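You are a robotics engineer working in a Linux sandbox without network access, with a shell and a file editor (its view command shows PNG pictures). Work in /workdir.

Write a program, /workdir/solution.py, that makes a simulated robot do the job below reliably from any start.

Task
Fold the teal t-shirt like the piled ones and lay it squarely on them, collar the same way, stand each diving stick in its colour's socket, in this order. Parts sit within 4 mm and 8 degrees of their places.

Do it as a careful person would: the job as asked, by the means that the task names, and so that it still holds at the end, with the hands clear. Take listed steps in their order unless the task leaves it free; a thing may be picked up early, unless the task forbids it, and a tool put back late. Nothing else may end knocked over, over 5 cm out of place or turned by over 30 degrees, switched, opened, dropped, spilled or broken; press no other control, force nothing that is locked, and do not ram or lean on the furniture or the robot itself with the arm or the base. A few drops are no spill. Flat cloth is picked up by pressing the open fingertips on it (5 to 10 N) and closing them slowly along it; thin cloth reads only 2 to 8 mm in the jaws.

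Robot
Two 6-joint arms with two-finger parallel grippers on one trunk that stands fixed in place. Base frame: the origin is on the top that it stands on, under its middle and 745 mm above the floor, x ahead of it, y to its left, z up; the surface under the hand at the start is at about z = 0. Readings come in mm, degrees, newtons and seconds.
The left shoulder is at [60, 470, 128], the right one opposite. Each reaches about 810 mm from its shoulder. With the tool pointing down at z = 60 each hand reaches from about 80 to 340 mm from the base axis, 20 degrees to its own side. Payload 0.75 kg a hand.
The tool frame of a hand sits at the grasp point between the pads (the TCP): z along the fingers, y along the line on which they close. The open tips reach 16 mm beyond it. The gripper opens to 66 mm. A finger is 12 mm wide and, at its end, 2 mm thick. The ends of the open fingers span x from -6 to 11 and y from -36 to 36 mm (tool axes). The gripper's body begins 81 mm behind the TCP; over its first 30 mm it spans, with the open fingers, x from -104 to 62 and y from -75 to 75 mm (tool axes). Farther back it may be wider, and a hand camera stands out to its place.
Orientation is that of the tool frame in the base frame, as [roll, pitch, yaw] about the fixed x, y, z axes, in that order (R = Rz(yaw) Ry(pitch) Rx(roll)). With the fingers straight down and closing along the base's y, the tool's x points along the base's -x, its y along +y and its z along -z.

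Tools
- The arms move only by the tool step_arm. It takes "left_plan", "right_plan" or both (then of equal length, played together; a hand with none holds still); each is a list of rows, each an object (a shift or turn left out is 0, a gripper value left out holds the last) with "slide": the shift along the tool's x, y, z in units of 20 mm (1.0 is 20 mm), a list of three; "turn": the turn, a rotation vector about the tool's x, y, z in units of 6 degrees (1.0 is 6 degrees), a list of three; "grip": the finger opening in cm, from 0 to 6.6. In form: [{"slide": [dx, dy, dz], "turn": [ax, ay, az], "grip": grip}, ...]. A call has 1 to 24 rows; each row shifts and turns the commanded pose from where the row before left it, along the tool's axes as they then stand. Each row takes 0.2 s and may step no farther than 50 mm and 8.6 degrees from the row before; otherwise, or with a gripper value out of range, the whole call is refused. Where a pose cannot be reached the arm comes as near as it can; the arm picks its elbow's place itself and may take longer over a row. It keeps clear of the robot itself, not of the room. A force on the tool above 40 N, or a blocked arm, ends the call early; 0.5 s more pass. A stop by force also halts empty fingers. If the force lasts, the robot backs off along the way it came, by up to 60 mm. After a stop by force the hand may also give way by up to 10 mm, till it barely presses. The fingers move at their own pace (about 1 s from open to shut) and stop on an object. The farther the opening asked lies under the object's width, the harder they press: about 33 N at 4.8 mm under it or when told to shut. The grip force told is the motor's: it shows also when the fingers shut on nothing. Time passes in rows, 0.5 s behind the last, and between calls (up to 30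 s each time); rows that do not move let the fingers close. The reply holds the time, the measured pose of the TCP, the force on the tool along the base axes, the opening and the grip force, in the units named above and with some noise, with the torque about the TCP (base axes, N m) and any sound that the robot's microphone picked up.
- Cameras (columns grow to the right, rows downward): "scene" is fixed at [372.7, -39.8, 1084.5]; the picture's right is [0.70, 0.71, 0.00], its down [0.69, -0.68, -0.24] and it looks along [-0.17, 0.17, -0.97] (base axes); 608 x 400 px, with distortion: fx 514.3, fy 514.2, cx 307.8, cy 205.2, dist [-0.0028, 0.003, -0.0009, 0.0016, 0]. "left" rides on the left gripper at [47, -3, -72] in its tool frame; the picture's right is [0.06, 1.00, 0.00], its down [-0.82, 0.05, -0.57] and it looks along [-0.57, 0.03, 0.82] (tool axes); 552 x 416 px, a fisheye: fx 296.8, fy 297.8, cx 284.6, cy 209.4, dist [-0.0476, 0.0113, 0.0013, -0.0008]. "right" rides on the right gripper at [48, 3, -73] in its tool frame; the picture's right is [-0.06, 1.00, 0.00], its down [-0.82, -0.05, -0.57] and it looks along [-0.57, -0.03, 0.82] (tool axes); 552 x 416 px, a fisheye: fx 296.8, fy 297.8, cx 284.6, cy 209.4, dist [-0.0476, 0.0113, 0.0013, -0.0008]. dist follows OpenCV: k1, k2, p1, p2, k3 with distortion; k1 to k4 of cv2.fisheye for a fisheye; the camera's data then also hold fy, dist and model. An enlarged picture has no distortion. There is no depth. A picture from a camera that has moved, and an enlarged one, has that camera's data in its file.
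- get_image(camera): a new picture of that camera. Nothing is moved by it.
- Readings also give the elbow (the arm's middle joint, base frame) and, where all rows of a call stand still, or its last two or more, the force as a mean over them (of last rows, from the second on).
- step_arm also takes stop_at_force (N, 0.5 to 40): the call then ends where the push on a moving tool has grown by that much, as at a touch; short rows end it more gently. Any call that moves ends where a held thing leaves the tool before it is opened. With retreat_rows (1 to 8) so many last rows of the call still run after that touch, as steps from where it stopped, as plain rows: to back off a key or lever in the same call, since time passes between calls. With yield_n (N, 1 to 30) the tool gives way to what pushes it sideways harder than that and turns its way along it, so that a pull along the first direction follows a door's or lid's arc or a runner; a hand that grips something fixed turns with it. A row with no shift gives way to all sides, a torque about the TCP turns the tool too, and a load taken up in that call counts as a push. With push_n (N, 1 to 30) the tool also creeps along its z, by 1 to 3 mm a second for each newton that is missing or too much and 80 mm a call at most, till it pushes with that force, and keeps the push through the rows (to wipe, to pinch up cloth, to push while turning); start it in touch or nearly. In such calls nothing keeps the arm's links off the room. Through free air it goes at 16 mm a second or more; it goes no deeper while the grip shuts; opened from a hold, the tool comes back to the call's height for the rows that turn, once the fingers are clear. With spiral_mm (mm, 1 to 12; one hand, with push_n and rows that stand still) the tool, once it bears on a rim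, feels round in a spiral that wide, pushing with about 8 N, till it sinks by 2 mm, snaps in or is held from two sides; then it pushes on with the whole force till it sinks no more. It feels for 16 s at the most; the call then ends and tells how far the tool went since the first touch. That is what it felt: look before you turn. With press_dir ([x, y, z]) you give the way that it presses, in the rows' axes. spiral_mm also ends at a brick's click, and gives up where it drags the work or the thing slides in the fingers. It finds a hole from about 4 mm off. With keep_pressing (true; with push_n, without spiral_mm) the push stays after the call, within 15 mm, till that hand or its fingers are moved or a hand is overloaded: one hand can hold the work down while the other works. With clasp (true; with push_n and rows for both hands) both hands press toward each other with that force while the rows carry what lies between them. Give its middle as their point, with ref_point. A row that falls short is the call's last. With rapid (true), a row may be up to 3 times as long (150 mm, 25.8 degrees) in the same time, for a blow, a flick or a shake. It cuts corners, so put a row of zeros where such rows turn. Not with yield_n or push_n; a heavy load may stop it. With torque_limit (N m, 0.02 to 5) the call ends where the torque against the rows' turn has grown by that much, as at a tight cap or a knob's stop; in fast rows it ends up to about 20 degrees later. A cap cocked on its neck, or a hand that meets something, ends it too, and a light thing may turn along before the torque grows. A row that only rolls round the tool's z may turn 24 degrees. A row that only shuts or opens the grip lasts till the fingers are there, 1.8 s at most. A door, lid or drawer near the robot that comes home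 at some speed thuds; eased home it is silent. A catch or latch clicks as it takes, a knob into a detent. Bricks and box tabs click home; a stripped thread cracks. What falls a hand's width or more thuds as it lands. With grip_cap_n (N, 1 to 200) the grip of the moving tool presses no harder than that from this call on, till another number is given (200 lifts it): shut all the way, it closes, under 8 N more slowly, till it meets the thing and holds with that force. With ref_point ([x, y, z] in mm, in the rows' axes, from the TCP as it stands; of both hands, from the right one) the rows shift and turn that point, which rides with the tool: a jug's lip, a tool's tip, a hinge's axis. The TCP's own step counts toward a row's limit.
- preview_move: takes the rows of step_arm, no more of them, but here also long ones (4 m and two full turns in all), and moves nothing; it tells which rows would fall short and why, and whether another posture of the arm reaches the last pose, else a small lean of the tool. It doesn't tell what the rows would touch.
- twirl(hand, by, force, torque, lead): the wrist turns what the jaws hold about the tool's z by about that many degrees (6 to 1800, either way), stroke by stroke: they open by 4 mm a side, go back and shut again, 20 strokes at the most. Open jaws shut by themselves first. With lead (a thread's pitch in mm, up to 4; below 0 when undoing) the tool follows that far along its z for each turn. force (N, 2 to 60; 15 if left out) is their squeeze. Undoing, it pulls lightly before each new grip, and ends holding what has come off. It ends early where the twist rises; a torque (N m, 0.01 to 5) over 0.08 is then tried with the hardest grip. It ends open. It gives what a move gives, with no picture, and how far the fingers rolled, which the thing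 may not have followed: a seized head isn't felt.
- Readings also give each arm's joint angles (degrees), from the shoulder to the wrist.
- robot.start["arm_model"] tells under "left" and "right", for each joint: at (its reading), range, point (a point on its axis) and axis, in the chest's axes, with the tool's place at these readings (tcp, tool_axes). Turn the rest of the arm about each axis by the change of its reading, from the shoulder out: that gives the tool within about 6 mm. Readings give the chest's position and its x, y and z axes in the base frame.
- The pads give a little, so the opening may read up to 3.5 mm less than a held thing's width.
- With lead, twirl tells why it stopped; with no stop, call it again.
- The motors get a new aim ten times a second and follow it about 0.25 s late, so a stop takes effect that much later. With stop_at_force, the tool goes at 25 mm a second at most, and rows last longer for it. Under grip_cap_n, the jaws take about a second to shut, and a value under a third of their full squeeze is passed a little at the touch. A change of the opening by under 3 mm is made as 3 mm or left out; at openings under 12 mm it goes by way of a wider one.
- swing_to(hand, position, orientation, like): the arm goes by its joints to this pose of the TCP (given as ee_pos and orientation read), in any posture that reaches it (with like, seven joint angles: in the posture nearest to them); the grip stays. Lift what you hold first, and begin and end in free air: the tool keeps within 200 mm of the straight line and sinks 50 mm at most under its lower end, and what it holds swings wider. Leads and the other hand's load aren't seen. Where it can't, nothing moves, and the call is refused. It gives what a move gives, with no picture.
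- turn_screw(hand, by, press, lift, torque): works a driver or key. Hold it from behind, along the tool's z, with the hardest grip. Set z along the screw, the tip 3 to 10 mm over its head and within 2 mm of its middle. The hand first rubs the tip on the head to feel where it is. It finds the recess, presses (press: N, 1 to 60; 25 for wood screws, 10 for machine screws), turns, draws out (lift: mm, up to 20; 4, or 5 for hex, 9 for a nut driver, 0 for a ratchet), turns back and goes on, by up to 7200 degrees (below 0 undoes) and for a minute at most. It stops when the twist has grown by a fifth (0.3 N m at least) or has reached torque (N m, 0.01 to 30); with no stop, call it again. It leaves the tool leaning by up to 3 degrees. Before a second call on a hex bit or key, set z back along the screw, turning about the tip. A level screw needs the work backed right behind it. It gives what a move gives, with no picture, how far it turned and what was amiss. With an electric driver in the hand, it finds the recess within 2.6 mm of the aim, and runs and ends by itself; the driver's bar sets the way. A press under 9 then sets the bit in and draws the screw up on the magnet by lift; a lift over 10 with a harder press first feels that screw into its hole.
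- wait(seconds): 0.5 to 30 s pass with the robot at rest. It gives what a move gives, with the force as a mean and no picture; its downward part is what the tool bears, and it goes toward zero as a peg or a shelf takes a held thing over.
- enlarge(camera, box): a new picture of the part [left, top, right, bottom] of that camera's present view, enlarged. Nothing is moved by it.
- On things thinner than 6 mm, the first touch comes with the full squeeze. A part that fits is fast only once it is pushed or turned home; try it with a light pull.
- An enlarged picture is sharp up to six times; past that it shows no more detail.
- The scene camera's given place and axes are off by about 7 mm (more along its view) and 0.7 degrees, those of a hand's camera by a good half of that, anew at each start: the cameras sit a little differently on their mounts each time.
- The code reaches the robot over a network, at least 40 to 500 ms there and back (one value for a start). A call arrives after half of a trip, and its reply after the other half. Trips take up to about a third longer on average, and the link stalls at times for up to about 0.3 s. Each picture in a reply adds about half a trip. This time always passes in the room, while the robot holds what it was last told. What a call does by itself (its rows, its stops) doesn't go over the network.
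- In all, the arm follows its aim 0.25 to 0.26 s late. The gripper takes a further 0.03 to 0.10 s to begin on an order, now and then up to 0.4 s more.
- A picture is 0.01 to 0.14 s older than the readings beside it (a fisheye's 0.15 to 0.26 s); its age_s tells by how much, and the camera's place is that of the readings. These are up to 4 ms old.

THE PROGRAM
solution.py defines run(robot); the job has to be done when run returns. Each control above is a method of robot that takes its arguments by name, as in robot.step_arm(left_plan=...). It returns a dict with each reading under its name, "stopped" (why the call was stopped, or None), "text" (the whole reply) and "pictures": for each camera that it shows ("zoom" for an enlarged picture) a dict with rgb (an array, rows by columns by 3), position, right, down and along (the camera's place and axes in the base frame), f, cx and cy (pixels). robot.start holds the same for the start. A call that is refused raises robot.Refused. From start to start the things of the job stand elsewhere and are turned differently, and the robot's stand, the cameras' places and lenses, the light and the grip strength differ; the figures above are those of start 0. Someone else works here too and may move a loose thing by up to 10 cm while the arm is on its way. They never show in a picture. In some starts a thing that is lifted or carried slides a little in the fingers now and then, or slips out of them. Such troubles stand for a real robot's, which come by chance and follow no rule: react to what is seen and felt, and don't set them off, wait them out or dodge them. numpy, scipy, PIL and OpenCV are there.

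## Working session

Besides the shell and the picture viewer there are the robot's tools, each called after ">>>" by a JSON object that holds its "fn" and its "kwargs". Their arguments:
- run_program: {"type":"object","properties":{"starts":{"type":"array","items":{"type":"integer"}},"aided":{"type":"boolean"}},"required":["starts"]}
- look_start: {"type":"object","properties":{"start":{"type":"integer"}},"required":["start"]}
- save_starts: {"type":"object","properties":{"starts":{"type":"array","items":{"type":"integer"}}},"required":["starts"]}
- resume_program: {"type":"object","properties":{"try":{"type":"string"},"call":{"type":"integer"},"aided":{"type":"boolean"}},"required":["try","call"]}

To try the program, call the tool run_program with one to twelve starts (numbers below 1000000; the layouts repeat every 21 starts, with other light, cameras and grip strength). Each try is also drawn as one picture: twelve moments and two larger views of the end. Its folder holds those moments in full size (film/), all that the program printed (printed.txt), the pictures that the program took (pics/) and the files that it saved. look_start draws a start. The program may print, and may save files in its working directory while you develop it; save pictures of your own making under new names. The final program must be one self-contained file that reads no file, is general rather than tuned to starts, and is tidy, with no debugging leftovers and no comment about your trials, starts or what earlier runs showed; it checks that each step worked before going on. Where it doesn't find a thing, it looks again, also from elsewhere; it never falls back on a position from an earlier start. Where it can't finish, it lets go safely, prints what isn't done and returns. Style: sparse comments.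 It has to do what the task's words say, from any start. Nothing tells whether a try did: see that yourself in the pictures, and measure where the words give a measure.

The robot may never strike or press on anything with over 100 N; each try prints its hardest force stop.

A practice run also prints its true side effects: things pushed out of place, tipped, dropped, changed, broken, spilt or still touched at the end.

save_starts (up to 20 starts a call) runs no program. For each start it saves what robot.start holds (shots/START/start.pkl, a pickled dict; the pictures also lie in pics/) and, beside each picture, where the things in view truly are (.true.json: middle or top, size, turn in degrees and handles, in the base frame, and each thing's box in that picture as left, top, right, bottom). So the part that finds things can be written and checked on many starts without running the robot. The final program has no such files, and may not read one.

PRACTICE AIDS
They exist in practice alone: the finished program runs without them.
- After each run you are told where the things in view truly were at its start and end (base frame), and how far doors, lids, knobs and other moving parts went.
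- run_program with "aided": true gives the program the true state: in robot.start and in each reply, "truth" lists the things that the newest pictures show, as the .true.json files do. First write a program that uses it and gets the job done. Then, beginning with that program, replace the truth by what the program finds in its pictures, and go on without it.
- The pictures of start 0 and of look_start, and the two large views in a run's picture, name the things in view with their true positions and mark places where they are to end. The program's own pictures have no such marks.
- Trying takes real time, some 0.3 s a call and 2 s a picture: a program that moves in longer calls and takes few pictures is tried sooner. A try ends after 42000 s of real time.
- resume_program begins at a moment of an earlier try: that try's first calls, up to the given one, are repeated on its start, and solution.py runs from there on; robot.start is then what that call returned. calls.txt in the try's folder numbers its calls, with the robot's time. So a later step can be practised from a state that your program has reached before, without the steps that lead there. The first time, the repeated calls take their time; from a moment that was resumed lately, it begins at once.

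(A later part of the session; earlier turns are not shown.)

```bash
cd /workdir/dev; cat src/c_sight.py src/d_cloth.py src/z_main.py
```

```text
# ---------------------------------------------------------------- seeing the shirts

DESK = Grid((-100, -780), (660, 460), 2.0)
PILE_LENGTH, PILE_WIDTH, PILE_TOP = 229.0, 189.0, 42.0
NECKLINE = (0, 20, 35, 49, 60, 150), (0, 2, 8, 17, 8, -36)
NECK_DEPTH, NECK_POINT = 17.0, 49.0


def mosaic(views, grid, z):
    """Top view pieced together from the steepest sight of each spot, and where there is one."""
    rgb, best = np.zeros((*grid.shape, 3), np.float32), np.full(grid.shape, 0.55)
    for view in views:
        part, seen = view.top(grid, z)
        eye = view.pose()[0]
        steep = seen * (eye[2] - z) / np.hypot(norm(grid.xy - eye[:2], axis=2), eye[2] - z)
        better = steep > best
        rgb[better], best[better] = part[better], steep[better]
    return rgb, best > 0.55


def even(outline, step=2.0):
    """A closed outline, smoothed, counter-clockwise and with evenly spaced points."""
    ring = sum(np.roll(outline, i, 0) for i in (-1, 0, 1)) / 3
    if cv2.contourArea(ring.astype(np.float32), oriented=True) < 0:
        ring = ring[::-1]
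    ring = np.vstack([ring, ring[:1]])
    run = np.r_[0, np.cumsum(norm(np.diff(ring, axis=0), axis=1))]
    return np.column_stack([np.interp(np.arange(0, run[-1], step), run, ring[:, i]) for i in (0, 1)])


class Blob:
    """A thing's outline in a top view."""

    def __init__(self, outline, rgb, seen):
        self.rgb, self.seen, self.mask, self.outline = rgb, seen, DESK.fill(outline), even(outline)
        self.middle, self.area = DESK.xy[self.mask].mean(0), self.mask.sum() * DESK.step ** 2
        inside = cv2.erode(seen.astype(np.uint8), DESK.disc(10)) > 0
        self.cut = outline[~inside[tuple(DESK.pixels(outline).T[::-1])]]
        inner, outer = (cv2.distanceTransform(m.astype(np.uint8), cv2.DIST_L2, 5) for m in (self.mask, ~self.mask))
        self.depths = (inner - outer) * DESK.step

    def depth(self, p):
        return self.depths[tuple(DESK.pixels(p)[::-1])]

    def farthest(self, way, among=None):
        points = self.outline if among is None else self.outline[among]
        reach = points @ way
        middle = np.median(points[reach > reach.max() - 4], 0)
        return points[np.argmin(norm(points - middle, axis=1))]

    def inset(self, p, depth):
        """The place nearest to p that lies that far inside the outline."""
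        places = DESK.xy[self.depths >= min(depth, self.depths.max())]
        distances = norm(places - p, axis=1)
        return places[distances < distances.min() + 1].mean(0)

    def corners(self, bluntest=0.41, size=60):
        """Outline indices of the convex corners, with the share of a disc that each one fills."""
        disc = DESK.disc(size).astype(np.float32)
        cover = cv2.filter2D(self.mask.astype(np.float32), -1, disc / disc.sum())
        share = cover[tuple(DESK.pixels(self.outline).T[::-1])]
        share = sum(np.roll(share, i) for i in range(-2, 3)) / 5 + np.linspace(0, 1e-4, len(share))
        least = np.min([np.roll(share, i) for i in range(-17, 18) if i], 0)
        return [(i, share[i]) for i in np.flatnonzero((share < least) & (share < bluntest))]

    def stretch(self, i, j):
        """The outline from index i on to index j."""
        return np.roll(self.outline, -i, 0)[:(j - i) % len(self.outline) + 1]


def survey(rig, hand, spots, select, z, others=()):
    """Pictures from above until the thing that select() picks is seen whole; None if it is nowhere."""
    views, spots, others, blob = [], list(spots), list(others), None
    for _ in range(10):
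        views += [v for v in (look_at(rig, hand, at(spot, np.min(z)), 400) for spot in spots) if v is not None]
        blob = select(views, *mosaic(views, DESK, z))
        if blob is not None and len(blob.cut) > 2 and len(views) < 7:
            spots = [blob.cut[np.argmin(norm(blob.cut - blob.cut.mean(0), axis=1))] + [7 * len(views), 0]]
        elif blob is None and others:
            spots = [others.pop(0)]
        else:
            break
    if blob is not None:
        blob.views, blob.height = views, z
        pickle.dump((np.clip(blob.rgb, 0, 255).astype(np.uint8), blob.outline, rig.truth.get('teal t-shirt'), np.min(z)), open(f's{rig.calls:03d}.pkl', 'wb'))  #D
        rig.log('survey', hand, len(views), 'area', round(blob.area), 'cut', len(blob.cut))  #D
    return blob


def pick_shirt(views, rgb, seen):
    mask = tidy(coloured(rgb, "teal") & seen, DESK, 6, 10)
    blobs = [Blob(o, rgb, seen) for o in DESK.outlines(mask)[:4] if len(o) > 100]
    dark = [b for b in blobs if np.median(rgb[b.mask].max(1)) < 190 and b.middle[0] < 580 and b.area > 2500]
    return dark[0] if dark else None


def revised(shirt, view, z):
    """The shirt's outline brought up to date with a close view of a part of it."""
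    rgb, seen = view.top(DESK, z)
    eye, teal = view.pose()[0], coloured(rgb, "teal")
    seen &= (norm(DESK.xy - eye[:2], axis=2) < 2.2 * (eye[2] - z)) & (teal | (rgb.max(2) > 70))
    outlines = DESK.outlines(tidy(np.where(seen, teal, shirt.mask), DESK, 6, 10))
    return Blob(outlines[0], rgb, seen) if outlines else shirt


def find_peak(shirt):
    """The corner to lift a heap by: a sharp one that stands apart from the others, as the neck's points do."""
    corners = [(shirt.outline[i], share) for i, share in shirt.corners()]

    def merit(corner):
        apart = min([norm(p - corner[0]) for p, _ in corners if p is not corner[0]] + [130])
        return apart / 1200 + norm(corner[0] - shirt.middle) / 1500 - corner[1]

    find_peak.merits = sorted(round(merit(c), 3) for c in corners)[::-1]  #D
    return max(corners, key=merit)[0] if corners else shirt.farthest(vec(1, -1))


def find_hem(shirt, lane, right_corner=None):
    """The hem's left and right corner: the ends of a long straight edge on the near side."""
    best, hem = np.inf, None
    for (i, first), (j, second) in itertools.permutations(shirt.corners(), 2):
        edge = shirt.stretch(i, j)
        chord = edge[-1] - edge[0]
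        bend = np.abs((edge - edge[0]) @ left_of(unit(chord))).max()
        skew = abs(wrap(heading(chord) + 90 - lane.angle))
        expected = right_corner is None or norm(edge[-1] - right_corner) < 90
        if expected and 215 < norm(chord) < 335 and bend < 50 and skew < 60 and shirt.area > 60000:
            cost = (lane.local(edge[[0, -1]])[:, 0].mean() / 60 + (first + second) * 6 + bend / 30 + skew / 40
                    + abs(norm(chord) - 295) / 40)
            if cost < best:
                best, hem = cost, (edge[0], edge[-1])
    return hem


def find_collar(shirt, span, limit, near=None, radius=0.0, turn=0.0):
    """Frame between the neck's two points, facing out of the shirt; None if the outline has no such shape.

    The neckline and the shoulders are matched as far as span to either side, anywhere or close to the frame near.
    """
    w = np.r_[2:62:4, 66:span:8]
    shape = np.tile(np.interp(w, *NECKLINE), 2) + 1j * np.r_[w, -w]
    ring = shirt.outline @ (1, 1j)
    outward = np.angle((np.roll(ring, -25) - np.roll(ring, 25)) / 1j, deg=True)
    i, twist, out = np.mgrid[:len(ring), -12:13:2, -3:4:3].reshape(3, -1)
    angles = outward[i] + twist
    ways = np.exp(1j * np.radians(angles))
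    middles = ring[i] + ways * out
    allowed = np.ones(len(i), bool) if near is None else (
        (abs(middles + ways * NECK_DEPTH - complex(*near.origin)) < radius) & (abs(wrap(angles - near.angle)) < turn))
    points = (middles[allowed, None] + ways[allowed, None] * shape - complex(*DESK.low)) / DESK.step
    costs = np.minimum(np.abs(map_coordinates(shirt.depths, [points.real, points.imag], order=1, cval=8)), 8).mean(1)
    find_collar.best = costs.min(initial=np.inf)  #D
    if costs.min(initial=np.inf) > limit:
        return None
    best = np.flatnonzero(allowed)[costs.argmin()]
    origin = middles[best] + ways[best] * NECK_DEPTH
    return Frame((origin.real, origin.imag), angles[best])


def sun_print(rgb, seen):
    return tidy(coloured(rgb, "yellow") & seen, DESK, 30, 1)


def face_up(shirt):
    return (coloured(shirt.rgb, "yellow") & (shirt.depths > 12)).sum() * DESK.step ** 2 > 1500


def creases(shirt, sun, frame):
    """Area of the narrow shadows on a folded shirt's top, apart from its collar and its print."""
    plain = (shirt.depths > 8) & (frame.local(DESK.xy)[..., 0] > 65) & (cv2.dilate(sun.astype(np.uint8), DESK.disc(14)) == 0)
    green = cv2.GaussianBlur(shirt.rgb[..., 1], (0, 0), 1.0)
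    shade = (cv2.morphologyEx(green, cv2.MORPH_CLOSE, DESK.disc(22)) - green)[plain]
    return (shade > 0.2 * np.median(green[plain])).sum() * DESK.step ** 2


def pick_pile(views, rgb, seen):
    """The pale blob round a yellow print."""
    _, saturation, value = cv2.cvtColor(rgb, cv2.COLOR_RGB2HSV).transpose(2, 0, 1)
    for sun in DESK.outlines(sun_print(rgb, seen))[:3]:
        middle, _, length, width, _ = measure(sun)
        radius = norm(DESK.xy - middle, axis=2)
        about = seen & (radius > 55) & (radius < 110) & ~coloured(rgb, "teal")
        if not 45 < width < length + 1 < 100 or about.sum() < 3000:
            continue
        white, wood = np.percentile(saturation[about], 25), np.median(saturation[seen & (radius > 150)])
        pale = seen & (saturation < (white + wood) / 2) & (value > 0.55 * np.median(value[about]))
        mask = tidy(tidy((pale & (radius < 215)) | (radius < 46), DESK, 4, 16), DESK, 30, 1)
        for outline in DESK.outlines(mask):
            if white < wood - 0.1 and DESK.fill(outline)[radius < 3].all():
                blob = Blob(outline, rgb, seen)
                blob.print = middle
                return blob
    return None


def squared(outline, angle):
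    """Frame at the middle of the near edge of the rectangle that fits an outline, and its length and width."""
    def sides(a):
        s, w = Frame((0, 0), a).local(outline).T
        return np.percentile(s, [6, 90]), np.percentile(w, [10, 90]), s, w

    def misfit(a):
        (near, far), (right, left), s, w = sides(a)
        return np.minimum(np.abs([s - near, s - far, w - right, w - left]).min(0), 8).mean()

    angle = min(angle + np.arange(-30, 30, 0.5), key=misfit)
    (near, far), (right, left), _, _ = sides(angle)
    return Frame(Frame((0, 0), angle).place(near, (right + left) / 2), angle), far - near, left - right


def find_pile(rig, spot=vec(220, 80)):
    """The pile's frame: it starts in the middle of the collar edge and runs toward the fold."""
    for _ in range(4):
        blob = survey(rig, "left", [spot], pick_pile, PILE_TOP - 10, [(220, -60), (200, 220), (350, 80), (250, -220)])
        if blob is None:
            break
        frame, length, width = squared(blob.outline, heading(blob.print - blob.middle))
        rig.log('pile', frame.place(length / 2, 0), frame.angle, length, width, rig.truth.get('folded white t-shirt'))  #D
        if norm(blob.middle - spot) < 70 and abs(length - PILE_LENGTH) < 40 and abs(width - PILE_WIDTH) < 30:
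            return Frame(frame.place(length + 5 - PILE_LENGTH, 0), frame.angle)
        spot = blob.middle + (0, 0 if norm(blob.middle - spot) > 30 else 45)
    raise Trouble("the pile was not found")


def table_edge(views):
    """How far ahead the table ends."""
    strip = Grid((420, -620), (660, -20), 2.0)
    rgb, seen = mosaic(views, strip, 0)
    steps = norm(rgb[4:] - rgb[:-4], axis=2) * (seen[4:] & seen[:-4])
    strength = np.minimum(steps, 60).sum(1) / np.maximum((seen[4:] & seen[:-4]).sum(1), 40)
    return strip.xy[np.argmax(strength) + 2, 0, 0] if strength.max() > 22 else 600.0


# ---------------------------------------------------------------- handling cloth

DIPS = (-10, 5, 20, 30, 38, 44, 50, 56, 62, 70, 80, 90, 100, 110, 125, 140, 155, 170)
LEANS = vec(list(itertools.product(range(-60, 61, 15), DIPS, range(-80, 81, 20))))
LEAN_FRAMES = vec([aim(twist, dip) @ spin("x", side) for twist, dip, side in LEANS])
TRAIL, COMB = 40.0, 35.0
V = dict(line=68, sleeve=80, back=0, over=50, lean=35, lip=0, apart=66)  #D


class Upset(Trouble):
    """The cloth has slipped, or is not where it was seen."""


def off_pile(pile, points):
    s, w = np.moveaxis(pile.local(points), -1, 0)
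    return np.maximum(np.abs(s - PILE_LENGTH / 2) - PILE_LENGTH / 2, np.abs(w) - PILE_WIDTH / 2)


class Hands:
    """Pinches cloth, carries it and lets it go. Places are those of the fingertips.

    A grip is a point of the cloth's edge and the direction along which the fingers are to close.
    """

    def __init__(self, rig, pile, refuge, table_end):
        self.rig, self.pile, self.refuge, self.table_end = rig, pile, refuge, table_end

    def spot(self, shirt, edge, depth):
        """Where to pinch: that far inside the edge, clear of the pile's side and of the table's end."""
        depth = min(depth, shirt.depths.max())
        places, deeper = DESK.xy[shirt.depths >= depth], shirt.depths[shirt.depths >= depth] - depth
        cost = (norm(places - edge, axis=1) + 1.5 * deeper + 120 * (np.abs(off_pile(self.pile, places) - 4) < 18)
                + 60 * (places[:, 0] > self.table_end - 14))
        p = places[(cost < cost.min() + 3) & (norm(places - places[cost.argmin()], axis=1) < 18)].mean(0)
        return at(p, PILE_TOP * (off_pile(self.pile, p) < 0))

    def attitudes(self, hand, path, azimuths, partner=None, last_axis=None, tilt=np.eye(3)):
        """Cost and tool frames of the smoothest clear way along a path that begins with a pinch."""
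        arm, steps, total, before = self.rig.arms[hand], [], None, None
        for i, tips in enumerate(path):
            frames = (np.eye(3) if i else tilt) @ spin("z", azimuths[i]) @ LEAN_FRAMES
            places = tips - frames[..., 2] * TIP
            q, ok = arm.comfortable(places, frames)
            hull = hull_of(places, frames)
            gaps = [arm.room(places, frames) - 8, (hull[..., 2] - PILE_TOP * (off_pile(self.pile, hull) < 12)).min(1)]
            if partner is not None:
                gaps.append((((tips + partner[i]) / 2 - hull) @ unit(partner[i] - tips)).min(1) * 1.5 + 6)
            cost = ((((LEANS - (0, 90, 0)) / (25, 45, 40 if i else 1)) ** 2).sum(1) + 200 * ~ok
                    + 100 * (gaps[0] < 0) + 100 * (gaps[1] < 10) + (np.maximum(22 - vec(gaps), 0) ** 2).sum(0) / 30
                    + np.maximum(42 - q[:, 2], 0) ** 2 / 40)
            if not i:
                above, usable = arm.comfortable(places - frames[..., 2] * 40 + UP * 45, frames)
                cost += 30 * ~usable + np.clip(np.abs(above - q)[:, 3:].max(1) - 20, 0, 40) ** 2 / 50
            if last_axis is not None and i == len(path) - 1:
                cost += 25 * ((frames[..., 2] - last_axis) ** 2).sum(1)
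            keep = np.argsort(cost)[:400]
            state = np.c_[q[keep, 3:] / 35, frames[keep].reshape(-1, 9) * 2]
            sums = total[:, None] + cdist(before, state, "sqeuclidean") if i else np.zeros((1, len(keep)))
            steps.append((frames[keep], sums.argmin(0)))
            total, before = sums.min(0) + cost[keep], state
        chosen, k = [], total.argmin()
        for frames, links in reversed(steps):
            chosen.insert(0, frames[k])
            k = links[k]
        return total.min(), chosen

    def gets_at(self, hand, place, closing):
        return min(self.attitudes(hand, [place + UP * 6], [closing + flip])[0] for flip in (90, -90)) < 100

    def plan(self, shirt, grips, legs, depth, turning, scoop):
        """Cost of a transport, and its legs as poses for each hand; the first of them is the pinch."""
        path, ends = [vec([self.spot(shirt, edge, depth) + UP * (6 + 0.4 * scoop) for edge, _ in grips.values()])], [0, 1]
        for leg in legs:
            for point in vec(leg).reshape(len(leg), -1, 3):
                path += list(np.linspace(path[-1], point, int(norm(point - path[-1], axis=1).max() / 70) + 2)[1:])
            ends.append(len(path))
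        path = vec(path)
        path[1:, :, 2] = np.maximum(path[1:, :, 2], (PILE_TOP + 14) * (off_pile(self.pile, path[1:]) < 25))
        line, onward = heading((path[:, 0] - path[:, -1]).T), heading((path[-1] - path[-3])[0])
        last_axis = aim(onward + 180, 90 - TRAIL)[:, 2] if turning else None
        poses, total = {}, 0
        for k, (hand, (_, closing)) in enumerate(grips.items()):
            partner = path[:, 1 - k] if len(grips) > 1 else None
            tilt = turned(np.cross(at(bearing(closing), 0), UP) * scoop)
            cost, frames = min((self.attitudes(hand, path[:, k], closing + flip + line - line[0], partner, last_axis, tilt)
                                for flip in (90, -90)), key=lambda option: option[0])
            poses[hand], total = [by_tips(p, frame) for p, frame in zip(path[:, k], frames)], total + cost
            self.rig.log('  plan', hand, 'cost', cost, 'far', round(self.rig.arms[hand].distance(path[0, k])), 'dips', [round(np.degrees(np.arcsin(-f[2, 2]))) for f in frames], 'trail', round(np.degrees(np.arcsin(frames[-1][:, 2] @ -at(bearing(onward), 0)))))  #D
        return total, [{hand: poses[hand][i:j] for hand in poses} for i, j in zip(ends, ends[1:])]

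    def transport(self, shirt, grips, legs, opening, depth, stride, turning=False, scoop=0.0):
        """Pinch, follow each leg's waypoints (a place for each hand), and let go.

        Where the cloth is turned over, the fingers trail at the end and comb out the pinched edge.
        To take all layers of a thick fold, they lean by the angle scoop, so that one of them gets under it.
        """
        first, *stages = self.plan(shirt, grips, legs, depth, turning, scoop)[1]
        self.pinch(shirt, grips, {hand: poses[0][1] for hand, poses in first.items()}, opening, depth, 5.0 * (scoop > 0))
        for i, stage in enumerate(stages):
            self.carry({h: [(p + UP * 5 * (i == 0), f) for p, f in poses] for h, poses in stage.items()},
                       stride=stride, rest=3 * (stage is not stages[-1]))
            if turning or stage is stages[-1]:
                self.rig.settle(6, 1, **{hand: poses[-1] for hand, poses in stage.items()})
                self.rig.log('   goal', *[tips_of(p[-1]) for p in stage.values()], 'off', *[self.rig.tips(h) - tips_of(p[-1]) for h, p in stage.items()])  #D
        onward = unit(at(vec(legs[-1][-1]).reshape(-1, 3)[0] - vec(legs[-1][0]).reshape(-1, 3)[0], 0))
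        self.release(list(grips), opening * 0.75, onward * COMB * turning)

    def pinch(self, shirt, grips, frames, opening, depth, thickness=0.0):
        rig, seen = self.rig, {}

        def lowered(hand, cloth):
            frame = frames[hand]
            height = 2 + np.abs(frame[2]) @ (9, opening / 2, 0)
            return by_tips(self.spot(cloth, grips[hand][0], depth) + UP * height, frame)

        if not all(rig.arms[hand].reaches(lowered(hand, shirt)) for hand in grips):
            raise Upset("the cloth lies out of reach")
        for hand in sorted(grips, reverse=True):
            p, frame = lowered(hand, shirt)
            rig.move(**{hand: (p - frame[:, 2] * 40 + UP * 45, frame, opening)}, rest=1)
            seen[hand] = revised(shirt, rig.look(hand), shirt.height)
            rig.log('  hover', hand, rig.joints(hand)[3:], 'edge off', seen[hand].depth(grips[hand][0]), 'shift', (lowered(hand, seen[hand])[0] - p)[:2])  #D
            if abs(seen[hand].depth(grips[hand][0])) > 26:
                self.withdraw(list(seen))
                raise Upset("the shirt has been moved")
        empty = list(grips)
        for _ in range(3):
            poses = {hand: lowered(hand, seen[hand]) for hand in empty}
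            rig.move(**{h: [(p + at(-50 * frame[2, 1] * frame[:, 1], 25), frame, opening), (p, frame)]
                        for h, (p, frame) in poses.items()})
            if any(norm(rig.pose(h)[0] - p) > 35 for h, (p, _) in poses.items()):
                rig.state('astray', poses)  #D
                break
            for hand, (p, _) in poses.items():
                rig.log('   want', hand, tips_of(poses[hand]), 'at', rig.tips(hand))  #D
                self.close_on(hand, p, opening)
            empty = [hand for hand in empty if not self.holds(hand) or rig.width(hand) < thickness]
            if not empty:
                return
            if not thickness:
                depth, opening = depth + 7, min(opening + 14, 60)
            thickness = 0.0
            rig.grip(empty, opening, 1)
            rig.move(**{hand: (rig.pose(hand)[0] + UP * 30, frames[hand]) for hand in empty})
        self.release(list(grips), opening)
        raise Upset("the fingers did not take the cloth")

    def close_on(self, hand, goal, opening):
        """Press the open fingertips on the cloth and close them along it."""
        rig = self.rig
        here, frame = rig.pose(hand)
        off = at(goal - here, 0)
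        rows = [row(frame.T @ off * min(1, 15 / (norm(off) + 1e-9)))] + [row()] * (4 + int(abs(here[2] - goal[2]) / 6))
        sinking = -frame[2] * abs(frame[2, 1]) * opening / 12
        rows += [row(sinking + ((-1) ** i, 0, 0), opening=opening * i / 4) for i in (3, 2, 1, 0)]
        done = rig.step({hand: rows}, push_n=6, press_dir=(frame.T @ -UP).tolist())
        rig.state('shut', [hand])  #D
        if not done or rig.last[hand + "_grasp_force"] < 3:
            rig.grip([hand], 0, 1)
            rig.state('shut again', [hand])  #D
        for _ in range(2):
            if rig.last[hand + "_grasp_force"] < 6.5 and 0.9 < rig.width(hand) < 5.5:
                rig.step({hand: [row((1, 0, 0), opening=rig.width(hand)), row((-1, 0, 0), opening=0)]})
                rig.state('shut anew', [hand])  #D

    def holds(self, hand):
        return 0.9 < self.rig.width(hand) < 17

    def carry(self, poses, **options):
        done = self.rig.move(**poses, **options)
        self.rig.state('carried', poses)  #D
        if not done or not all(self.holds(hand) for hand in poses):
            self.put_down(list(poses))
            raise Upset("the shirt slipped out of the fingers")

    def put_down(self, hands):
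        """Lay what still hangs from a hand on the free part of the table, with the held corner drawn out."""
        rig, holding = self.rig, [hand for hand in hands if self.holds(hand)][-1:]
        self.release([hand for hand in hands if hand not in holding], 40)
        for hand in holding:
            if rig.tips(hand)[2] > 150:
                rig.move(**{h: park(rig, h) for h in hands if h != hand})
                self.lay_at_refuge(hand, rig.tips(hand)[2] + 60)
            self.release([hand], 40)

    def lay_at_refuge(self, hand, height):
        """Returns the place where the held corner comes to lie."""
        arm, poses = self.rig.arms[hand], []
        toward, distance = arm.toward(self.refuge), arm.distance(self.refuge)
        for ahead, z, dip in ((60, height, 25), (20, 160, 40), (-110, 45, 55)):
            out = min(distance + ahead, np.sqrt(765 ** 2 - (z - arm.shoulder[2]) ** 2))
            poses.append(by_tips(at(arm.shoulder[:2] + bearing(toward) * out, z), aim(toward, dip)))
        self.rig.move(**{hand: poses})
        return self.rig.tips(hand)[:2]

    def release(self, hands, opening, onward=0):
        if hands:
            self.rig.grip(hands, opening, 1)
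            self.withdraw(hands, onward)

    def withdraw(self, hands, onward=0):
        away = {}
        for hand in hands:
            p, frame = self.rig.pose(hand)
            if self.rig.arms[hand].room(p + onward, frame) > 0:
                p = p + onward
            back = p - frame[:, 2] * 25 + UP * 25
            away[hand] = [(p, frame), (back, frame), (at(back - frame[:, 2] * 30, max(back[2] + 40, 160)), frame, 66)]
        self.rig.move(**away, stride=32)


# ---------------------------------------------------------------- the job

def stand_clear(rig):
    """Open the fingers and take both hands out of the way."""
    for hand in ("right", "left"):
        p, frame = rig.pose(hand)
        if rig.width(hand) < 30:
            rig.grip([hand], 40, 1)
        rig.move(**{hand: [(at(p, max(p[2], 240)), frame), park(rig, hand)]})


def run(robot):
    rig, marks, shirt = Rig(robot), {}, None
    for part in ("t-shirt", "diving sticks"):
        if part != "t-shirt" and time.time() - rig.t0 > 12500: break  #D
        try:
            marks = marks or calibrate(rig)
            if part == "t-shirt":
                shirt = ShirtJob(rig, marks)
                shirt.run()
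            else:
                StickJob(rig, marks, shirt and shirt.pile).run()
        except (Trouble, robot.Refused) as trouble:
            rig.log('TROUBLE', trouble)  #D
            print(f"Not done ({part}): {trouble}")
        except Exception as e:  #D
            import traceback; rig.log(traceback.format_exc()); print('EXC', repr(e)[:100], [(x.name, x.lineno) for x in traceback.extract_tb(e.__traceback__)][-2:])  #D
        stand_clear(rig)
    rig.log('END', [(n, t.get('centre'), t.get('tilt')) for n, t in rig.truth.items()])  #D


VARIANTS = [dict(line=n, sleeve=z, back=b) for n, z, b in ((68, 80, -20), (62, 74, -20), (68, 74, -35), (62, 80, -35), (68, 68, -20), (62, 68, -35), (62, 80, 0), (68, 74, -20))]  #D
```

```bash
cd /workdir/dev; cat src/b_marks.py; cat src/f_sticks.py
```

```text
# ---------------------------------------------------------------- sticks, sockets, calibration

STICKS = ("purple", "green", "pink", "yellow", "blue", "red")
STICK_LENGTH, STICK_AXIS, SOCKET_TOP, SOCKET_MIDDLE = 120.0, 8.0, 36.0, 22.0
BENCH = Grid((60, -180), (620, 680), 1.0)


def whole_blobs(rgb, seen, grid, colour, gaps):
    """Measures of the blobs of a colour that nothing cuts off."""
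    inside = cv2.erode(seen.astype(np.uint8), grid.disc(5)) > 0
    outlines = grid.outlines(tidy(coloured(rgb, colour) & seen, grid, 3, gaps))
    return [measure(o) for o in outlines if len(o) > 40 and inside[tuple(grid.pixels(o).T[::-1])].all()]


def lying_sticks(view, slack=0.1, grid=BENCH):
    """Middle and direction of each stick that lies in full view."""
    rgb, seen = view.top(grid, STICK_AXIS)
    found = {}
    for colour in STICKS:
        mask = tidy(coloured(rgb, colour) & seen, grid, 5, 1)
        parts = [o for o in grid.outlines(mask) if len(o) > 40 and measure(o)[3] < 45][:7]
        inside = cv2.erode(seen.astype(np.uint8), grid.disc(5)) > 0
        best = slack
        for count in (1, 2, 3):
            for group in itertools.combinations(parts, count):
                outline = np.vstack(group)
                middle, along, length, width, area = measure(outline)
                filled = sum(measure(o)[4] for o in group) / max(area, 1)
                miss = abs(length / (STICK_LENGTH + 2) - 1)
                if (miss < best and 11 < width < 45 and filled > 0.68
                        and inside[tuple(grid.pixels(outline).T[::-1])].all()):
                    best, found[colour] = miss, (middle, along)
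    return found


def sockets(view, grid=BENCH):
    """Middle of each socket in view: a round blob of colour beside others of its kind."""
    rgb, seen = view.top(grid, SOCKET_MIDDLE)
    blobs = [(colour, middle) for colour in STICKS
             for middle, _, length, width, _ in whole_blobs(rgb, seen, grid, colour, 13)
             if 23 < width < 42 and length < 85]
    mates = lambda p, colour: {c for c, q in blobs if c != colour and 38 < norm(p - q) < 80}
    return {c: p for c, p in sorted(blobs, key=lambda b: len(mates(b[1], b[0]))) if len(mates(p, c)) >= 2}


def sightings(view, slack):
    marks = {("stick", c): at(p, STICK_AXIS) for c, (p, _) in lying_sticks(view, slack).items()}
    marks.update({("socket", c): at(p, SOCKET_MIDDLE) for c, p in sockets(view).items()})
    return marks


def adjust(arms, views, slack):
    """Bundle adjustment of both arms' errors and of the sticks' and sockets' places."""
    seen = [sightings(view, slack) for view in views]
    names = sorted({name for marks in seen for name in marks})
    if not names:
        return {}, dict.fromkeys(arms, 0)
    guess = vec([np.median([marks[n] for marks in seen if n in marks], 0) for n in names])
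    data = [(view, [names.index(n) for n in marks], view.pixels(list(marks.values())),
             vec([0.5 if n[0] == "socket" else 1 for n in marks])[:, None]) for view, marks in zip(views, seen) if marks]
    spread = np.tile(vec(1.0, 0.7, 1.0, 2.5, 1.5, 2.0, 2.0, 2.0, 2.0, 0.3, 0.3, 0.3), 2)
    freedom = vec([[40, 40, 3 if n[0] == "socket" else 0.4] for n in names])

    def unpack(x):
        return dict(zip(arms, (x[:24] * spread).reshape(2, 12))), guess + x[24:].reshape(-1, 3) * freedom

    def misses(x):
        errors, points = unpack(x)
        pixels = np.concatenate([((view.pixels(points[i], view.pose(errors[view.arm.name])) - uv) * weight).ravel()
                                 for view, i, uv, weight in data]) / 0.6
        return np.r_[np.sign(pixels) * np.sqrt(4 * np.log1p(pixels ** 2 / 4)), x]

    x = np.r_[np.concatenate([arm.error for arm in arms.values()]) / spread, np.zeros(guess.size)]
    r = least_squares(misses, x, max_nfev=40)  #D
    x = r.x  #D
    x = least_squares(misses, x, max_nfev=40).x  #F
    errors, points = unpack(x)
    for name, arm in arms.items():
        arm.error = errors[name]
    adjust.fit, adjust.spread = r, spread  #D
    counts = {h: sum(len(i) for view, i, _, _ in data if view.arm.name == h) for h in arms}
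    return dict(zip(names, points)), counts


def park(rig, hand):
    arm = rig.arms[hand]
    place = arm.shoulder * [1, 1, 0] + vec(170, 130 * np.sign(arm.shoulder[1]), 280)
    return place, aim(arm.toward(place), 90), 66


def look_at(rig, hand, target, distance, swing=0.0, slant=0.0, roll=0.0, lowest=150):
    """Picture of a target, from as near the asked viewpoint as the arm gets; None if there is none."""
    arm = rig.arms[hand]
    for more, farther in sorted(itertools.product(range(0, 45, 5), range(-90, 200, 30)),
                                key=lambda o: o[0] + abs(o[1]) / 4):
        pose = viewing_pose(arm, target, distance + farther, swing, slant + more, roll)
        if pose[0][2] > lowest and arm.easy(pose):
            rig.move(**{hand: (*pose, 66)}, rest=1)
            return rig.look(hand)
    return None


def calibrate(rig):
    """The joints read some degrees off: find by how much from pictures taken in different postures."""
    rig.move(right=park(rig, "right"))
    views, marks = [], {}
    for spot in ((380, 320, 0), (400, 120, 0), (300, 480, 0), (300, 200, 0)):
        views.append(look_at(rig, "left", spot, 380, slant=10))
        marks.update(sightings(views[-1], 0.15))
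        if len(marks) >= 10:
            break
    if len(marks) < 3:
        raise Trouble("the diving sticks and their stand were not found")
    middle = at(np.mean(list(marks.values()), 0), 10)
    for viewpoint in ((330, 0, 10, -70), (300, -60, 35, -20), (250, 0, 40, 0), (300, 60, 35, 20),
                      (330, 0, 10, 70), (330, 0, 0, 140)):
        views.append(look_at(rig, "left", middle, *viewpoint))
    rig.move(left=park(rig, "left"))
    for viewpoint in ((700, 0, 55, 0), (480, -20, 50, -40), (420, 0, 40, 0), (360, 0, 50, 0), (480, 20, 50, 40),
                      (430, 0, 45, 90), (600, 0, 50, 60)):
        views.append(look_at(rig, "right", middle, *viewpoint))
    views = [view for view in views if view is not None]
    for slack in (0.2, 0.08):
        marks, counts = adjust(rig.arms, views, slack)
    rig.log('calibrated', counts, *[a.error for a in rig.arms.values()], 'res', np.median(np.abs(adjust.fit.fun[:-60])))  #D
    if rig.truth:  #D
        SOCK = {'purple': (-50, -25), 'green': (-50, 25), 'pink': (0, -25), 'yellow': (0, 25), 'blue': (50, -25), 'red': (50, 25)}  #D
        rig.log('  mark errors', [(p - (rig.truth[n[1] + ' diving stick']['centre'] if n[0] == 'stick' else vec(rig.truth['diving stick stand']['centre']) + [*SOCK[n[1]], 4])).round(0).astype(int).tolist() for n, p in marks.items()])  #D
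    return marks


# ---------------------------------------------------------------- standing the sticks

GRIP_FROM_MIDDLE, STICK_OPENING, BORE = 42.0, 36.0, 10.6


def column(p, top, radius):
    return [vec(*(p[:2] + radius * bearing(a)), z) for z in np.arange(top, 0, -18) for a in range(0, 360, 60)]


def socket_mouth(view, colour, near, radius=45):
    """Middle of the coloured ring round a socket's empty bore; None if no such ring is near."""
    grid = Grid(near - radius, near + radius, 0.5)
    mask = coloured(view.top(grid, SOCKET_TOP)[0], colour, 0.75).astype(np.float32)
    r = np.hypot(*np.mgrid[-20:20.1:0.5, -20:20.1:0.5])
    rim, bore, beyond = (r > BORE) & (r < BORE + 3), r < BORE, (r > 18) & (r < 20)
    kernel = rim / rim.sum() - bore / bore.sum() - 0.2 * beyond / beyond.sum()
    fit = cv2.filter2D(mask, -1, kernel.astype(np.float32), borderType=cv2.BORDER_CONSTANT)
    socket_mouth.fit = fit.max()  #D
    best = grid.xy.reshape(-1, 2)[fit.argmax()]
    return grid.xy[(fit > fit.max() - 0.04) & (norm(grid.xy - best, axis=2) < 5)].mean(0) if fit.max() > 0.42 else None


def end_of_stick(view, rim, outward):
    """Line of sight to the edge of a held stick's end, looked for round the place rim; None if it is not clear."""
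    eye = view.pose()[0]
    across = unit(np.cross(outward, rim - eye))
    ahead = unit(np.cross(rim - eye, across))
    t, u = np.mgrid[-15:11:0.25, -20:20:0.25]
    rgb = view.sample(rim + t[..., None] * ahead + u[..., None] * across)[0]
    inner = (abs(t + 7.5) < 4.5) & (abs(u) < 4)
    inner &= np.ptp(rgb, axis=2) >= np.median(np.ptp(rgb[inner], axis=1))
    hue, saturation, _ = cv2.cvtColor(np.median(rgb[inner], 0)[None, None], cv2.COLOR_RGB2HSV)[0, 0]
    hsv = cv2.cvtColor(rgb, cv2.COLOR_RGB2HSV)
    like = (abs(wrap(hsv[..., 0] - hue)) < 18 - 11 * saturation) & (hsv[..., 1] > 0.6 * saturation) & (abs(u) < 16)
    like = cv2.morphologyEx(cv2.medianBlur(like.astype(np.uint8), 7), cv2.MORPH_OPEN, np.ones((1, 17)))
    over_band, over_specks = (cv2.morphologyEx(like, cv2.MORPH_CLOSE, np.ones((n, 1))) for n in (25, 9))
    labels = cv2.connectedComponents(np.where(t < -1, over_band, over_specks))[1]
    body = labels == 1 + np.bincount(labels[inner], minlength=2)[1:].argmax()
    end_of_stick.dbg = (rgb, body)  #D
    end = t[body].max(initial=-15)
    if saturation < 0.2 or not -10 < end < 9 or not (body & (t < end - 4)).any():
        return None
    return unit(rim + ahead * end + across * u[body & (abs(t - end + 4) < 2)].mean() - eye)


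def stick_in_hand(view, foot, axis):
    """Foot and direction of the held stick, fitted to where its two ends show in the picture."""
    eye = view.pose()[0]
    across = unit(np.cross(axis, eye - foot))
    basis, lever = vec(axis, np.cross(across, axis), across), STICK_LENGTH / 2 + GRIP_FROM_MIDDLE

    def placed(x):
        lean = unit(axis + x[3:] * (0.06, 0.035) @ basis[1:])
        return foot + axis * lever + x[:3] * (6, 2.5, 2) @ basis - lean * lever, lean

    def rims(x):
        end, lean = placed(x)
        return end + basis[1] * STICK_AXIS, end + lean * STICK_LENGTH - basis[1] * STICK_AXIS

    rays = [end_of_stick(view, rim, axis * sign) for rim, sign in zip(rims(np.zeros(5)), (-1, 1))]
    stick_in_hand.ends = [ray is not None for ray in rays]  #D
    stick_in_hand.dbg = [(end_of_stick(view, rim, axis * sign), end_of_stick.dbg)[1] for rim, sign in zip(rims(np.zeros(5)), (-1, 1))]  #D
    fit = least_squares(lambda x: np.hstack([x] + [np.cross(rim - eye, ray) / 0.5 for rim, ray in zip(rims(x), rays)
                                                   if ray is not None]), np.zeros(5))
    return placed(fit.x)


class StickJob:
    """What is known of the sticks and their sockets, and the steps to stand them."""

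    def __init__(self, rig, marks, pile):
        self.rig, self.arm, self.pile = rig, rig.arms["left"], pile
        self.holes = {c: p[:2] for (kind, c), p in marks.items() if kind == "socket"}
        self.lying = {c: (p[:2], vec(0, 1)) for (kind, c), p in marks.items() if kind == "stick"}
        self.standing = set()

    def obstacles(self, but):
        points = column(self.arm.shoulder, 130, 75) + column(vec(0, 0), 500, 25)
        for colour, p in self.holes.items():
            points += column(p, SOCKET_TOP, 15) + (column(p, STICK_LENGTH + 6, 9) if colour in self.standing else [])
        for colour, (p, along) in self.lying.items():
            points += [at(p + along * s + left_of(along) * w, z) for s in range(-60, 61, 12)
                       for w, z in ((-9, 8), (0, 16), (9, 8)) if colour != but]
        if self.pile is not None:
            points += [at(self.pile.place(s, w), PILE_TOP + 45) for s in np.linspace(0, PILE_LENGTH, 9)
                       for w in np.linspace(-PILE_WIDTH / 2, PILE_WIDTH / 2, 7)]
        return vec(points)

    def note_sticks(self, view):
        lying = {c: stick for c, stick in lying_sticks(view).items() if c not in self.standing}
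        self.lying.update(lying)
        return lying

    def note_sockets(self, seen):
        """The stand is rigid, so the sockets out of sight move with those that were seen."""
        both = [c for c in seen if c in self.holes]
        if both:
            old, new = (vec([places[c] for c in both]) @ (1, 1j) for places in (self.holes, seen))
            twist = np.angle(np.vdot(old - old.mean(), new - new.mean())) if len(both) > 1 else 0.0
            for colour, p in self.holes.items():
                moved = (complex(*p) - old.mean()) * np.exp(1j * twist) + new.mean()
                self.holes[colour] = vec(moved.real, moved.imag)
        self.holes.update(seen)

    def mouths(self, view, radius):
        seen = {c: socket_mouth(view, c, self.holes.get(c, self.stand()), radius) for c in STICKS if c not in self.standing}
        return {c: p for c, p in seen.items() if p is not None}

    def stand(self):
        return np.mean(list(self.holes.values()), 0) if self.holes else vec(270, 350)

    def find_socket(self, colour):
        for roll, shift in ((0, (0, 0)), (60, (0, 0)), (0, (60, 0)), (0, (0, -110)), (0, (0, 110)), (0, (-60, 0))):
            view = look_at(self.rig, "left", at(self.holes.get(colour, self.stand()) + shift, SOCKET_TOP), 290,
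                           roll=roll, lowest=200)
            seen = self.mouths(view, 150) if view is not None else {}
            self.note_sockets(seen)
            if colour in seen:
                return True
        return False

    def find_stick(self, colour):
        """Look at a lying stick from above, searching the table if it is not where it was."""
        spots = [self.lying[colour][0]] * 2 if colour in self.lying else []
        spots += [self.stand() + (90, 0), (420, 330), (420, 130), (280, 520), (400, -30), (200, 250), (200, 130),
                  (130, 330), (400, -200)]
        for i, spot in enumerate(spots):
            for _ in range(2):
                view = look_at(self.rig, "left", at(spot, STICK_AXIS), 270 if i < 2 else 340, roll=50 * (i == 1), lowest=180)
                if view is None or colour not in self.note_sticks(view):
                    break
                if norm(self.lying[colour][0] - spot) < 70:
                    return True
                spot = self.lying[colour][0]
        return False

    def upright(self, colour, held, foot, points):
        """Clearance and tool frame of the best way to stand the held stick in its socket."""
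        best = (-np.inf, None)
        for azimuth in range(-180, 180, 10):
            frame = spin("z", azimuth) @ held
            low, high = ((at(self.holes[colour], z) - frame @ foot, frame) for z in (4, 150))
            if self.arm.easy(low, -5) and self.arm.inverse(high) is not None:
                score = (min(clearance(low, points, STICK_OPENING), self.arm.room(*low), 20)
                         - np.abs(self.arm.inverse(low)[[3, 5]]).sum() / 60 - 8 * (not self.arm.easy(high, 10)))
                best = max(best, (score, frame), key=lambda option: option[0])
        return best

    def plan(self, colour):
        """Grasp near one end with the fingers leaning along the stick, so that they lean when it stands too."""
        middle, along = self.lying[colour]
        points, options = self.obstacles(colour), []
        for top, dip in itertools.product((along, -along), (45, 55, 65, 75)):
            pose = by_tips(at(middle + top * (GRIP_FROM_MIDDLE - 5), 5), aim(heading(-top), dip))
            if self.arm.easy(pose, 10) and self.arm.easy((pose[0] + UP * 60, pose[1]), 10):
                foot = pose[1].T @ (at(middle - top * STICK_LENGTH / 2, STICK_AXIS) - pose[0])
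                score, _ = self.upright(colour, aim(0, dip + 90), foot, points)
                options.append((min(score, clearance(pose, points, STICK_OPENING)) - (dip - 45) / 5, top, pose))
        self.rig.log('plan', colour, [round(o[0]) if np.isfinite(o[0]) else None for o in options])  #D
        best = max(options, key=lambda option: option[0], default=[-np.inf])
        return best[1:] if np.isfinite(best[0]) else None

    def holding(self):
        return 10 < self.rig.width("left") < 24

    def still_there(self, colour, top):
        """Whether the end of the stick that is about to be grasped shows where it was seen."""
        view, end = self.rig.look("left"), self.lying[colour][0] + top * STICK_LENGTH / 2
        shares = []
        for ahead, heights in ((0, (5, 8, 11)), (22, (0, 2, 4))):
            rgb, seen = view.sample(vec([[at(end + top * ahead + left_of(top) * w, z) for w in range(-4, 5, 2)] for z in heights]))
            shares.append((coloured(rgb, colour, 0.75) & seen).mean())
        self.rig.log('  there', colour, vec(shares) * 100)  #D
        return shares[0] > 0.4 > shares[1]

    def pick(self, colour, wary):
        """Returns the held stick's foot and direction in the tool's axes; None if it was not taken."""
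        rig, plan = self.rig, self.plan(colour)
        if plan is None:
            return None
        top, (p, frame) = plan
        rig.move(left=[(at(p, 190), frame, STICK_OPENING), (p + UP * 14, frame)])
        rig.settle(2.5, 2, left=(p + UP * 14, frame))
        rig.state('over', ['left'])  #D
        if wary and not self.still_there(colour, top):
            rig.move(left=(at(p, 170), frame))
            return None
        for _ in range(3):
            rig.step({"left": [row()] * 7}, push_n=6, press_dir=(frame.T @ -UP).tolist())
            rig.state('touch', ['left'])  #D
            if rig.tips("left")[2] < 12:
                break
        rig.grip(["left"], 0, 1)
        rig.state('shut', ['left'])  #D
        p, frame = rig.pose("left")
        level = unit(np.cross(frame[:, 1], UP))
        axis = frame.T @ level * np.sign(level[:2] @ top)
        foot = frame.T @ (at(self.lying[colour][0] - top * STICK_LENGTH / 2, rig.tips("left")[2] + 1) - p) * [1, 0, 1]
        if not self.holding():
            rig.grip(["left"], STICK_OPENING, 1)
        rig.move(left=(at(p, 170), frame))
        rig.state('lifted', ['left'])  #D
        return (foot, axis) if self.holding() else None

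    def hover(self, colour, foot, axis):
        """Hold the stick upright beside its socket and see where both are; a doubtful sight is taken anew.

        Returns the tool's frame and the stick's foot and axis; no frame if the stick has slid or the socket is lost.
        """
        rig = self.rig
        for aside in (22, 36 + 8j, 24 - 14j, 22):
            side = unit(vec(0, 1, 0) - axis * axis[1])
            frame = self.upright(colour, vec(np.cross(side, axis), side, axis), foot, self.obstacles(colour))[1]
            if frame is None:
                break
            here, off = rig.pose("left"), complex(*unit(frame[:2] @ (vec(-47, 0, 72) + foot))) * aside
            goal = at(self.holes[colour] + (off.real, off.imag), 142) - frame @ foot, frame
            rig.move(left=[(at(here[0], max(here[0][2], 250)), here[1]), (goal[0] + UP * 15, frame), goal])
            rig.settle(4, 2, left=goal)
            rig.state('high', ['left'])  #D
            if not self.holding():
                break
            view, (p, now) = rig.look("left"), rig.pose("left")
            end, lean = stick_in_hand(view, p + now @ foot, now @ axis)
            rig.log('  in hand', end - p - now @ foot, np.degrees(norm(lean - now @ axis)), stick_in_hand.ends)  #D
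            mouth = socket_mouth(view, colour, self.holes[colour])
            mouth = socket_mouth(view, colour, self.holes[colour], 140) if mouth is None else mouth
            rig.log('  mouth', None if mouth is None else mouth - self.holes[colour], socket_mouth.fit)  #D
            if mouth is not None:
                shift = norm(mouth - self.holes[colour])
                self.note_sockets({colour: mouth})
                if shift < 10 and norm(end - p - now @ foot) < 7 and np.degrees(norm(lean - now @ axis)) < 3:
                    foot, axis = now.T @ (end - p), now.T @ lean
                    return turned(np.degrees(np.cross(frame @ axis, UP))) @ frame, foot, axis
        return None, foot, axis

    def insert(self, colour, foot, axis):
        rig = self.rig
        for _ in range(4):
            frame, foot, axis = self.hover(colour, foot, axis)
            if frame is None:
                break
            goal = at(self.holes[colour], SOCKET_TOP + 8) - frame @ foot, frame
            rig.move(left=(goal[0] + UP * 6, frame))
            rig.settle(1.0, 3, left=goal)
            self.log_hover(colour, goal, foot)  #D
            height = rim = self.press(frame, foot)
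            if rim > SOCKET_TOP - 10 and self.holding():
                rig.step({"left": [row((0, 0, 0))] * 4}, push_n=6, spiral_mm=6, press_dir=(frame.T @ -UP).tolist())
                rig.log('  spiral', rig.last['text'][-420:].replace('\n', ' '))  #D
                height = self.press(frame, foot)
            if not self.holding():
                return False
            p, now = rig.pose("left")
            if height < 17 and norm((p + now @ foot)[:2] - self.holes[colour]) < 9.5:
                rig.grip(["left"], STICK_OPENING, 1)
                rig.move(left=[(p - now[:, 2] * 40 + UP * 10, now), (at(p - now[:, 2] * 50, 220), now)])
                return True
            if height > SOCKET_TOP - 10:
                # The height of the touch tells how far along the line of sight the foot really is.
                sight = foot - (47, 0, -72)
                foot = foot - sight / (frame @ sight)[2] * np.clip(rim - SOCKET_TOP, -8, 8)
            rig.move(left=(p + UP * 60, now))
        self.lay_down(colour)
        return False

    def log_hover(self, colour, goal, foot):  #D
        rig = self.rig  #D
        if not rig.truth: return  #D
        rig.look('left')  #D
        SOCK = {'purple': (-50, -25), 'green': (-50, 25), 'pink': (0, -25), 'yellow': (0, 25), 'blue': (50, -25), 'red': (50, 25)}  #D
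        st, t = rig.truth['diving stick stand'], rig.truth[colour + ' diving stick']  #D
        p, now = rig.pose('left')  #D
        rig.log('  low', 'off', (p + now @ foot) - at(self.holes[colour], SOCKET_TOP), 'TRUE', t['centre'][:2] - vec(st['centre'][:2]) - spin('z', wrap(st['yaw'], 90))[:2, :2] @ SOCK[colour], t['foot_top_z'][0] - 36, 'tilt', t['tilt'], 'cam', unit((now @ (vec(47, 0, -72) - foot))[:2]))  #D

    def press(self, frame, foot):
        """Press the held stick gently down till it sinks no more; returns the height of its foot."""
        height = np.inf
        for _ in range(5):
            self.rig.step({"left": [row()] * 8}, push_n=5, press_dir=(frame.T @ -UP).tolist())
            p, now = self.rig.pose("left")
            before, height = height, (p + now @ foot)[2]
            self.rig.log('  pressed', height, 'xy', (p + now @ foot)[:2], self.rig.force('left'), self.rig.width('left'))  #D
            if height < 9 or height > before - 2:
                break
        return height

    def lay_down(self, colour):
        """Put a stick that is still in the hand back where it lay."""
        rig = self.rig
        plan = self.plan(colour) if self.holding() else None
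        if plan is not None:
            p, frame = plan[1]
            here = rig.pose("left")
            rig.move(left=[(at(here[0], 260), here[1]), (at(p, 200), frame), (p + UP * 25, frame)])
            rig.step({"left": [row()] * 12}, push_n=3, press_dir=(frame.T @ -UP).tolist())
            rig.grip(["left"], STICK_OPENING, 1)
            rig.move(left=(at(p, 190), frame))

    def check(self):
        """Forget the sticks whose tops do not show above their sockets."""
        unseen = set(self.standing)
        for roll in (0, 60, -60):
            view = look_at(self.rig, "left", at(self.stand(), 100), 230, roll=roll, lowest=220) if unseen else None
            for colour in list(unseen) if view is not None else []:
                grid = Grid(self.holes[colour] - 14, self.holes[colour] + 14, 1)
                mask, disc = coloured(view.top(grid, STICK_LENGTH + 6)[0], colour, 0.75), grid.disc(10)
                cover = cv2.filter2D(mask.astype(np.float32), -1, disc / disc.sum())[5:-5, 5:-5].max()
                self.rig.log('check', colour, float(cover) * 100)  #D
                if cover > 0.9:
                    unseen.remove(colour)
        self.standing -= unseen

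    def stand_up(self, colour):
        for tries_left in (2, 1, 0):
            known = colour in self.holes and tries_left == 2
            if not (known or self.find_socket(colour)) or not self.find_stick(colour):
                return
            held = self.pick(colour, wary=tries_left > 0)
            if held is not None and self.insert(colour, *held):
                self.standing.add(colour)
                self.lying.pop(colour)
                return

    def run(self):
        for _ in range(3):
            for colour in ("pink", "yellow", "green", "purple", "red", "blue"):
                if colour not in self.standing:
                    self.stand_up(colour)
            self.check()
            if len(self.standing) == len(STICKS):
                return
        raise Trouble("not standing in their sockets: the " + ", ".join(set(STICKS) - self.standing) + " stick")
```

```bash
cd /workdir/runs; ls -d 023_*; for k in 192 194 198; do echo == $k; grep -n -A2 SHORT 023_start$k/log.txt | cut -c1-700 | head -12; done
```

```text
023_start189
023_start191
023_start192
023_start194
023_start198
023_start199
023_start201
023_start202
023_start204
023_start205
023_start206
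023_start208
== 192
226:[324 t=592.2 r=7969] SHORT 0 22 [[-404.0, -100.0, -316.0], [-217.0, 18.0, -310.0]] t: 592.2 left_ee_pos: [184.8, -108.2, 129.9] left_orientation: [-176.7, 17.3, 134.9] left_contact_force: [-0.1, -2.7, 1.8] left_wrist_torque: [0.24, 0.1, 0.01] left_width: 0.9 left_grasp_force: 0.0 left_joint angles: [80.2, 39.2, 0.0, 51.3, -7.4, 73.5, 35.7] left_elbow: [100.0, 237.9, 323.0] right_ee_pos: [360.3, -295.3, 140.8] right_orientation: [-179.8, -1.0, 133.4] right_contact_force: [2.4, 1.7, 1.6] right_wrist_torque: [-0.02, 0.32, -0.01] right_width: 3.0 right_grasp_force: 33.4 right_joint angles: [29.6, 0.4, 0.0, 106.4, 1.0, 73.6, 75.9] right_elbow: [114.1, -438.9, 427.8] left joints allow a turn a
227-[324 t=592.2 r=7969] carried l:[183, -109, 107] F[0, -3, 2] w0.9 g0.0 r:[355, -301, 124] F[2, 2, 2] w3.0 g33.4 stopped in row 4 (left hand): the held thing left the tool; the commanded pose is now the measured one
228-[328 t=597.4 r=8065] UPSET the shirt slipped out of the fingers
--
412:[610 t=1070.7 r=12843] SHORT 0 4 [[-3.0, 0.0, -22.0]] t: 1070.7 left_ee_pos: [463.5, 318.6, 160.4] left_orientation: [-178.2, 47.4, 104.9] left_contact_force: [-2.3, 0.6, -0.8] left_wrist_torque: [-0.05, -0.08, 0.13] left_width: 0.0 left_grasp_force: 25.8 left_joint angles: [1.2, 7.5, 0.0, 106.6, 52.6, 64.3, -98.3] left_elbow: [158.0, 468.1, 418.2] right_ee_pos: [238.0, -600.4, 273.0] right_orientation: [177.5, 0.4, 142.0] right_contact_force: [-0.5, -0.2, 0.5] right_wrist_torque: [0.02, 0.0, 0.0] right_width: 66.0 right_grasp_force: 0.0 right_joint angles: [-38.5, -25.8, 0.0, 106.5, 2.6, 98.9, -0.1] right_elbow: [-0.1, -422.1, 423.9] left joints allow a turn about the tool's z of: [70.0
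413-[610 t=1070.7 r=12843] lifted l:[454, 302, 137] F[-2, 1, -1] w0.0 g25.8 stopped in row 4 (left hand): the held thing left the tool; the commanded pose is now the measured one
414-[614 t=1075.3 r=12856] plan blue [9, 3, -3, -5, 9, 3, -3, -5]
== 194
80:[126 t=224.0 r=2177] SHORT 0 9 [[-60.0, 76.0, 15.0]] t: 224.0 left_ee_pos: [253.0, 340.9, 280.3] left_orientation: [179.8, 1.3, 137.4] left_contact_force: [0.7, -0.9, -0.2] left_wrist_torque: [-0.01, 0.0, 0.02] left_width: 65.9 left_grasp_force: 0.1 left_joint angles: [33.8, -24.0, 0.0, 103.7, 0.0, 99.0, -8.9] left_elbow: [4.0, 508.0, 426.0] right_ee_pos: [409.6, -87.2, 60.5] right_orientation: [179.5, -4.3, -159.6] right_contact_force: [5.8, 6.4, 0.8] right_wrist_torque: [-0.18, 0.22, 0.0] right_width: 0.0 right_grasp_force: 24.8 right_joint angles: [46.7, 39.7, 0.0, 62.1, 2.4, 81.8, 25.8] right_elbow: [223.2, -296.9, 320.7] right joints allow a turn about the tool's z of: [150.0, -200.0
81-[126 t=224.0 r=2177] carried r:[410, -80, 43] F[6, 6, 1] w0.0 g24.8 stopped in row 4 (right hand): the held thing left the tool; the commanded pose is now the measured one
82-[128 t=227.8 r=2187] UPSET the shirt slipped out of the fingers
== 198
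282:[376 t=644.3 r=8724] SHORT 0 27 [[-418.0, -174.0, -421.0], [-321.0, -97.0, -402.0]] t: 644.3 left_ee_pos: [81.7, -220.1, 30.4] left_orientation: [-164.9, 32.8, 104.1] left_contact_force: [1.0, -0.5, -0.7] left_wrist_torque: [0.07, -0.11, -0.02] left_width: 2.0 left_grasp_force: 26.2 left_joint angles: [85.4, 56.3, 0.0, 43.7, 13.7, 46.3, -1.5] left_elbow: [83.1, 188.0, 244.9] right_ee_pos: [275.1, -417.7, 53.8] right_orientation: [-178.8, -0.1, 145.0] right_contact_force: [-4.0, 0.1, -1.1] right_wrist_torque: [0.02, -0.36, 0.02] right_width: 0.0 right_grasp_force: 18.7 right_joint angles: [14.2, -14.1, 0.0, 140.9, -0.8, 54.2, 49.6] right_elbow: [45.2, -474.1, 434.0] left joints allow a tu
283-[376 t=644.3 r=8724] carried l:[79, -232, 13] F[1, 0, -1] w2.0 g26.2 r:[276, -417, 39] F[-4, 0, -1] w0.0 g18.7 stopped in row 3 (right hand): the held thing left the tool; the commanded pose is now the measured one
284-[380 t=650.0 r=8838] UPSET the shirt slipped out of the fingers
```

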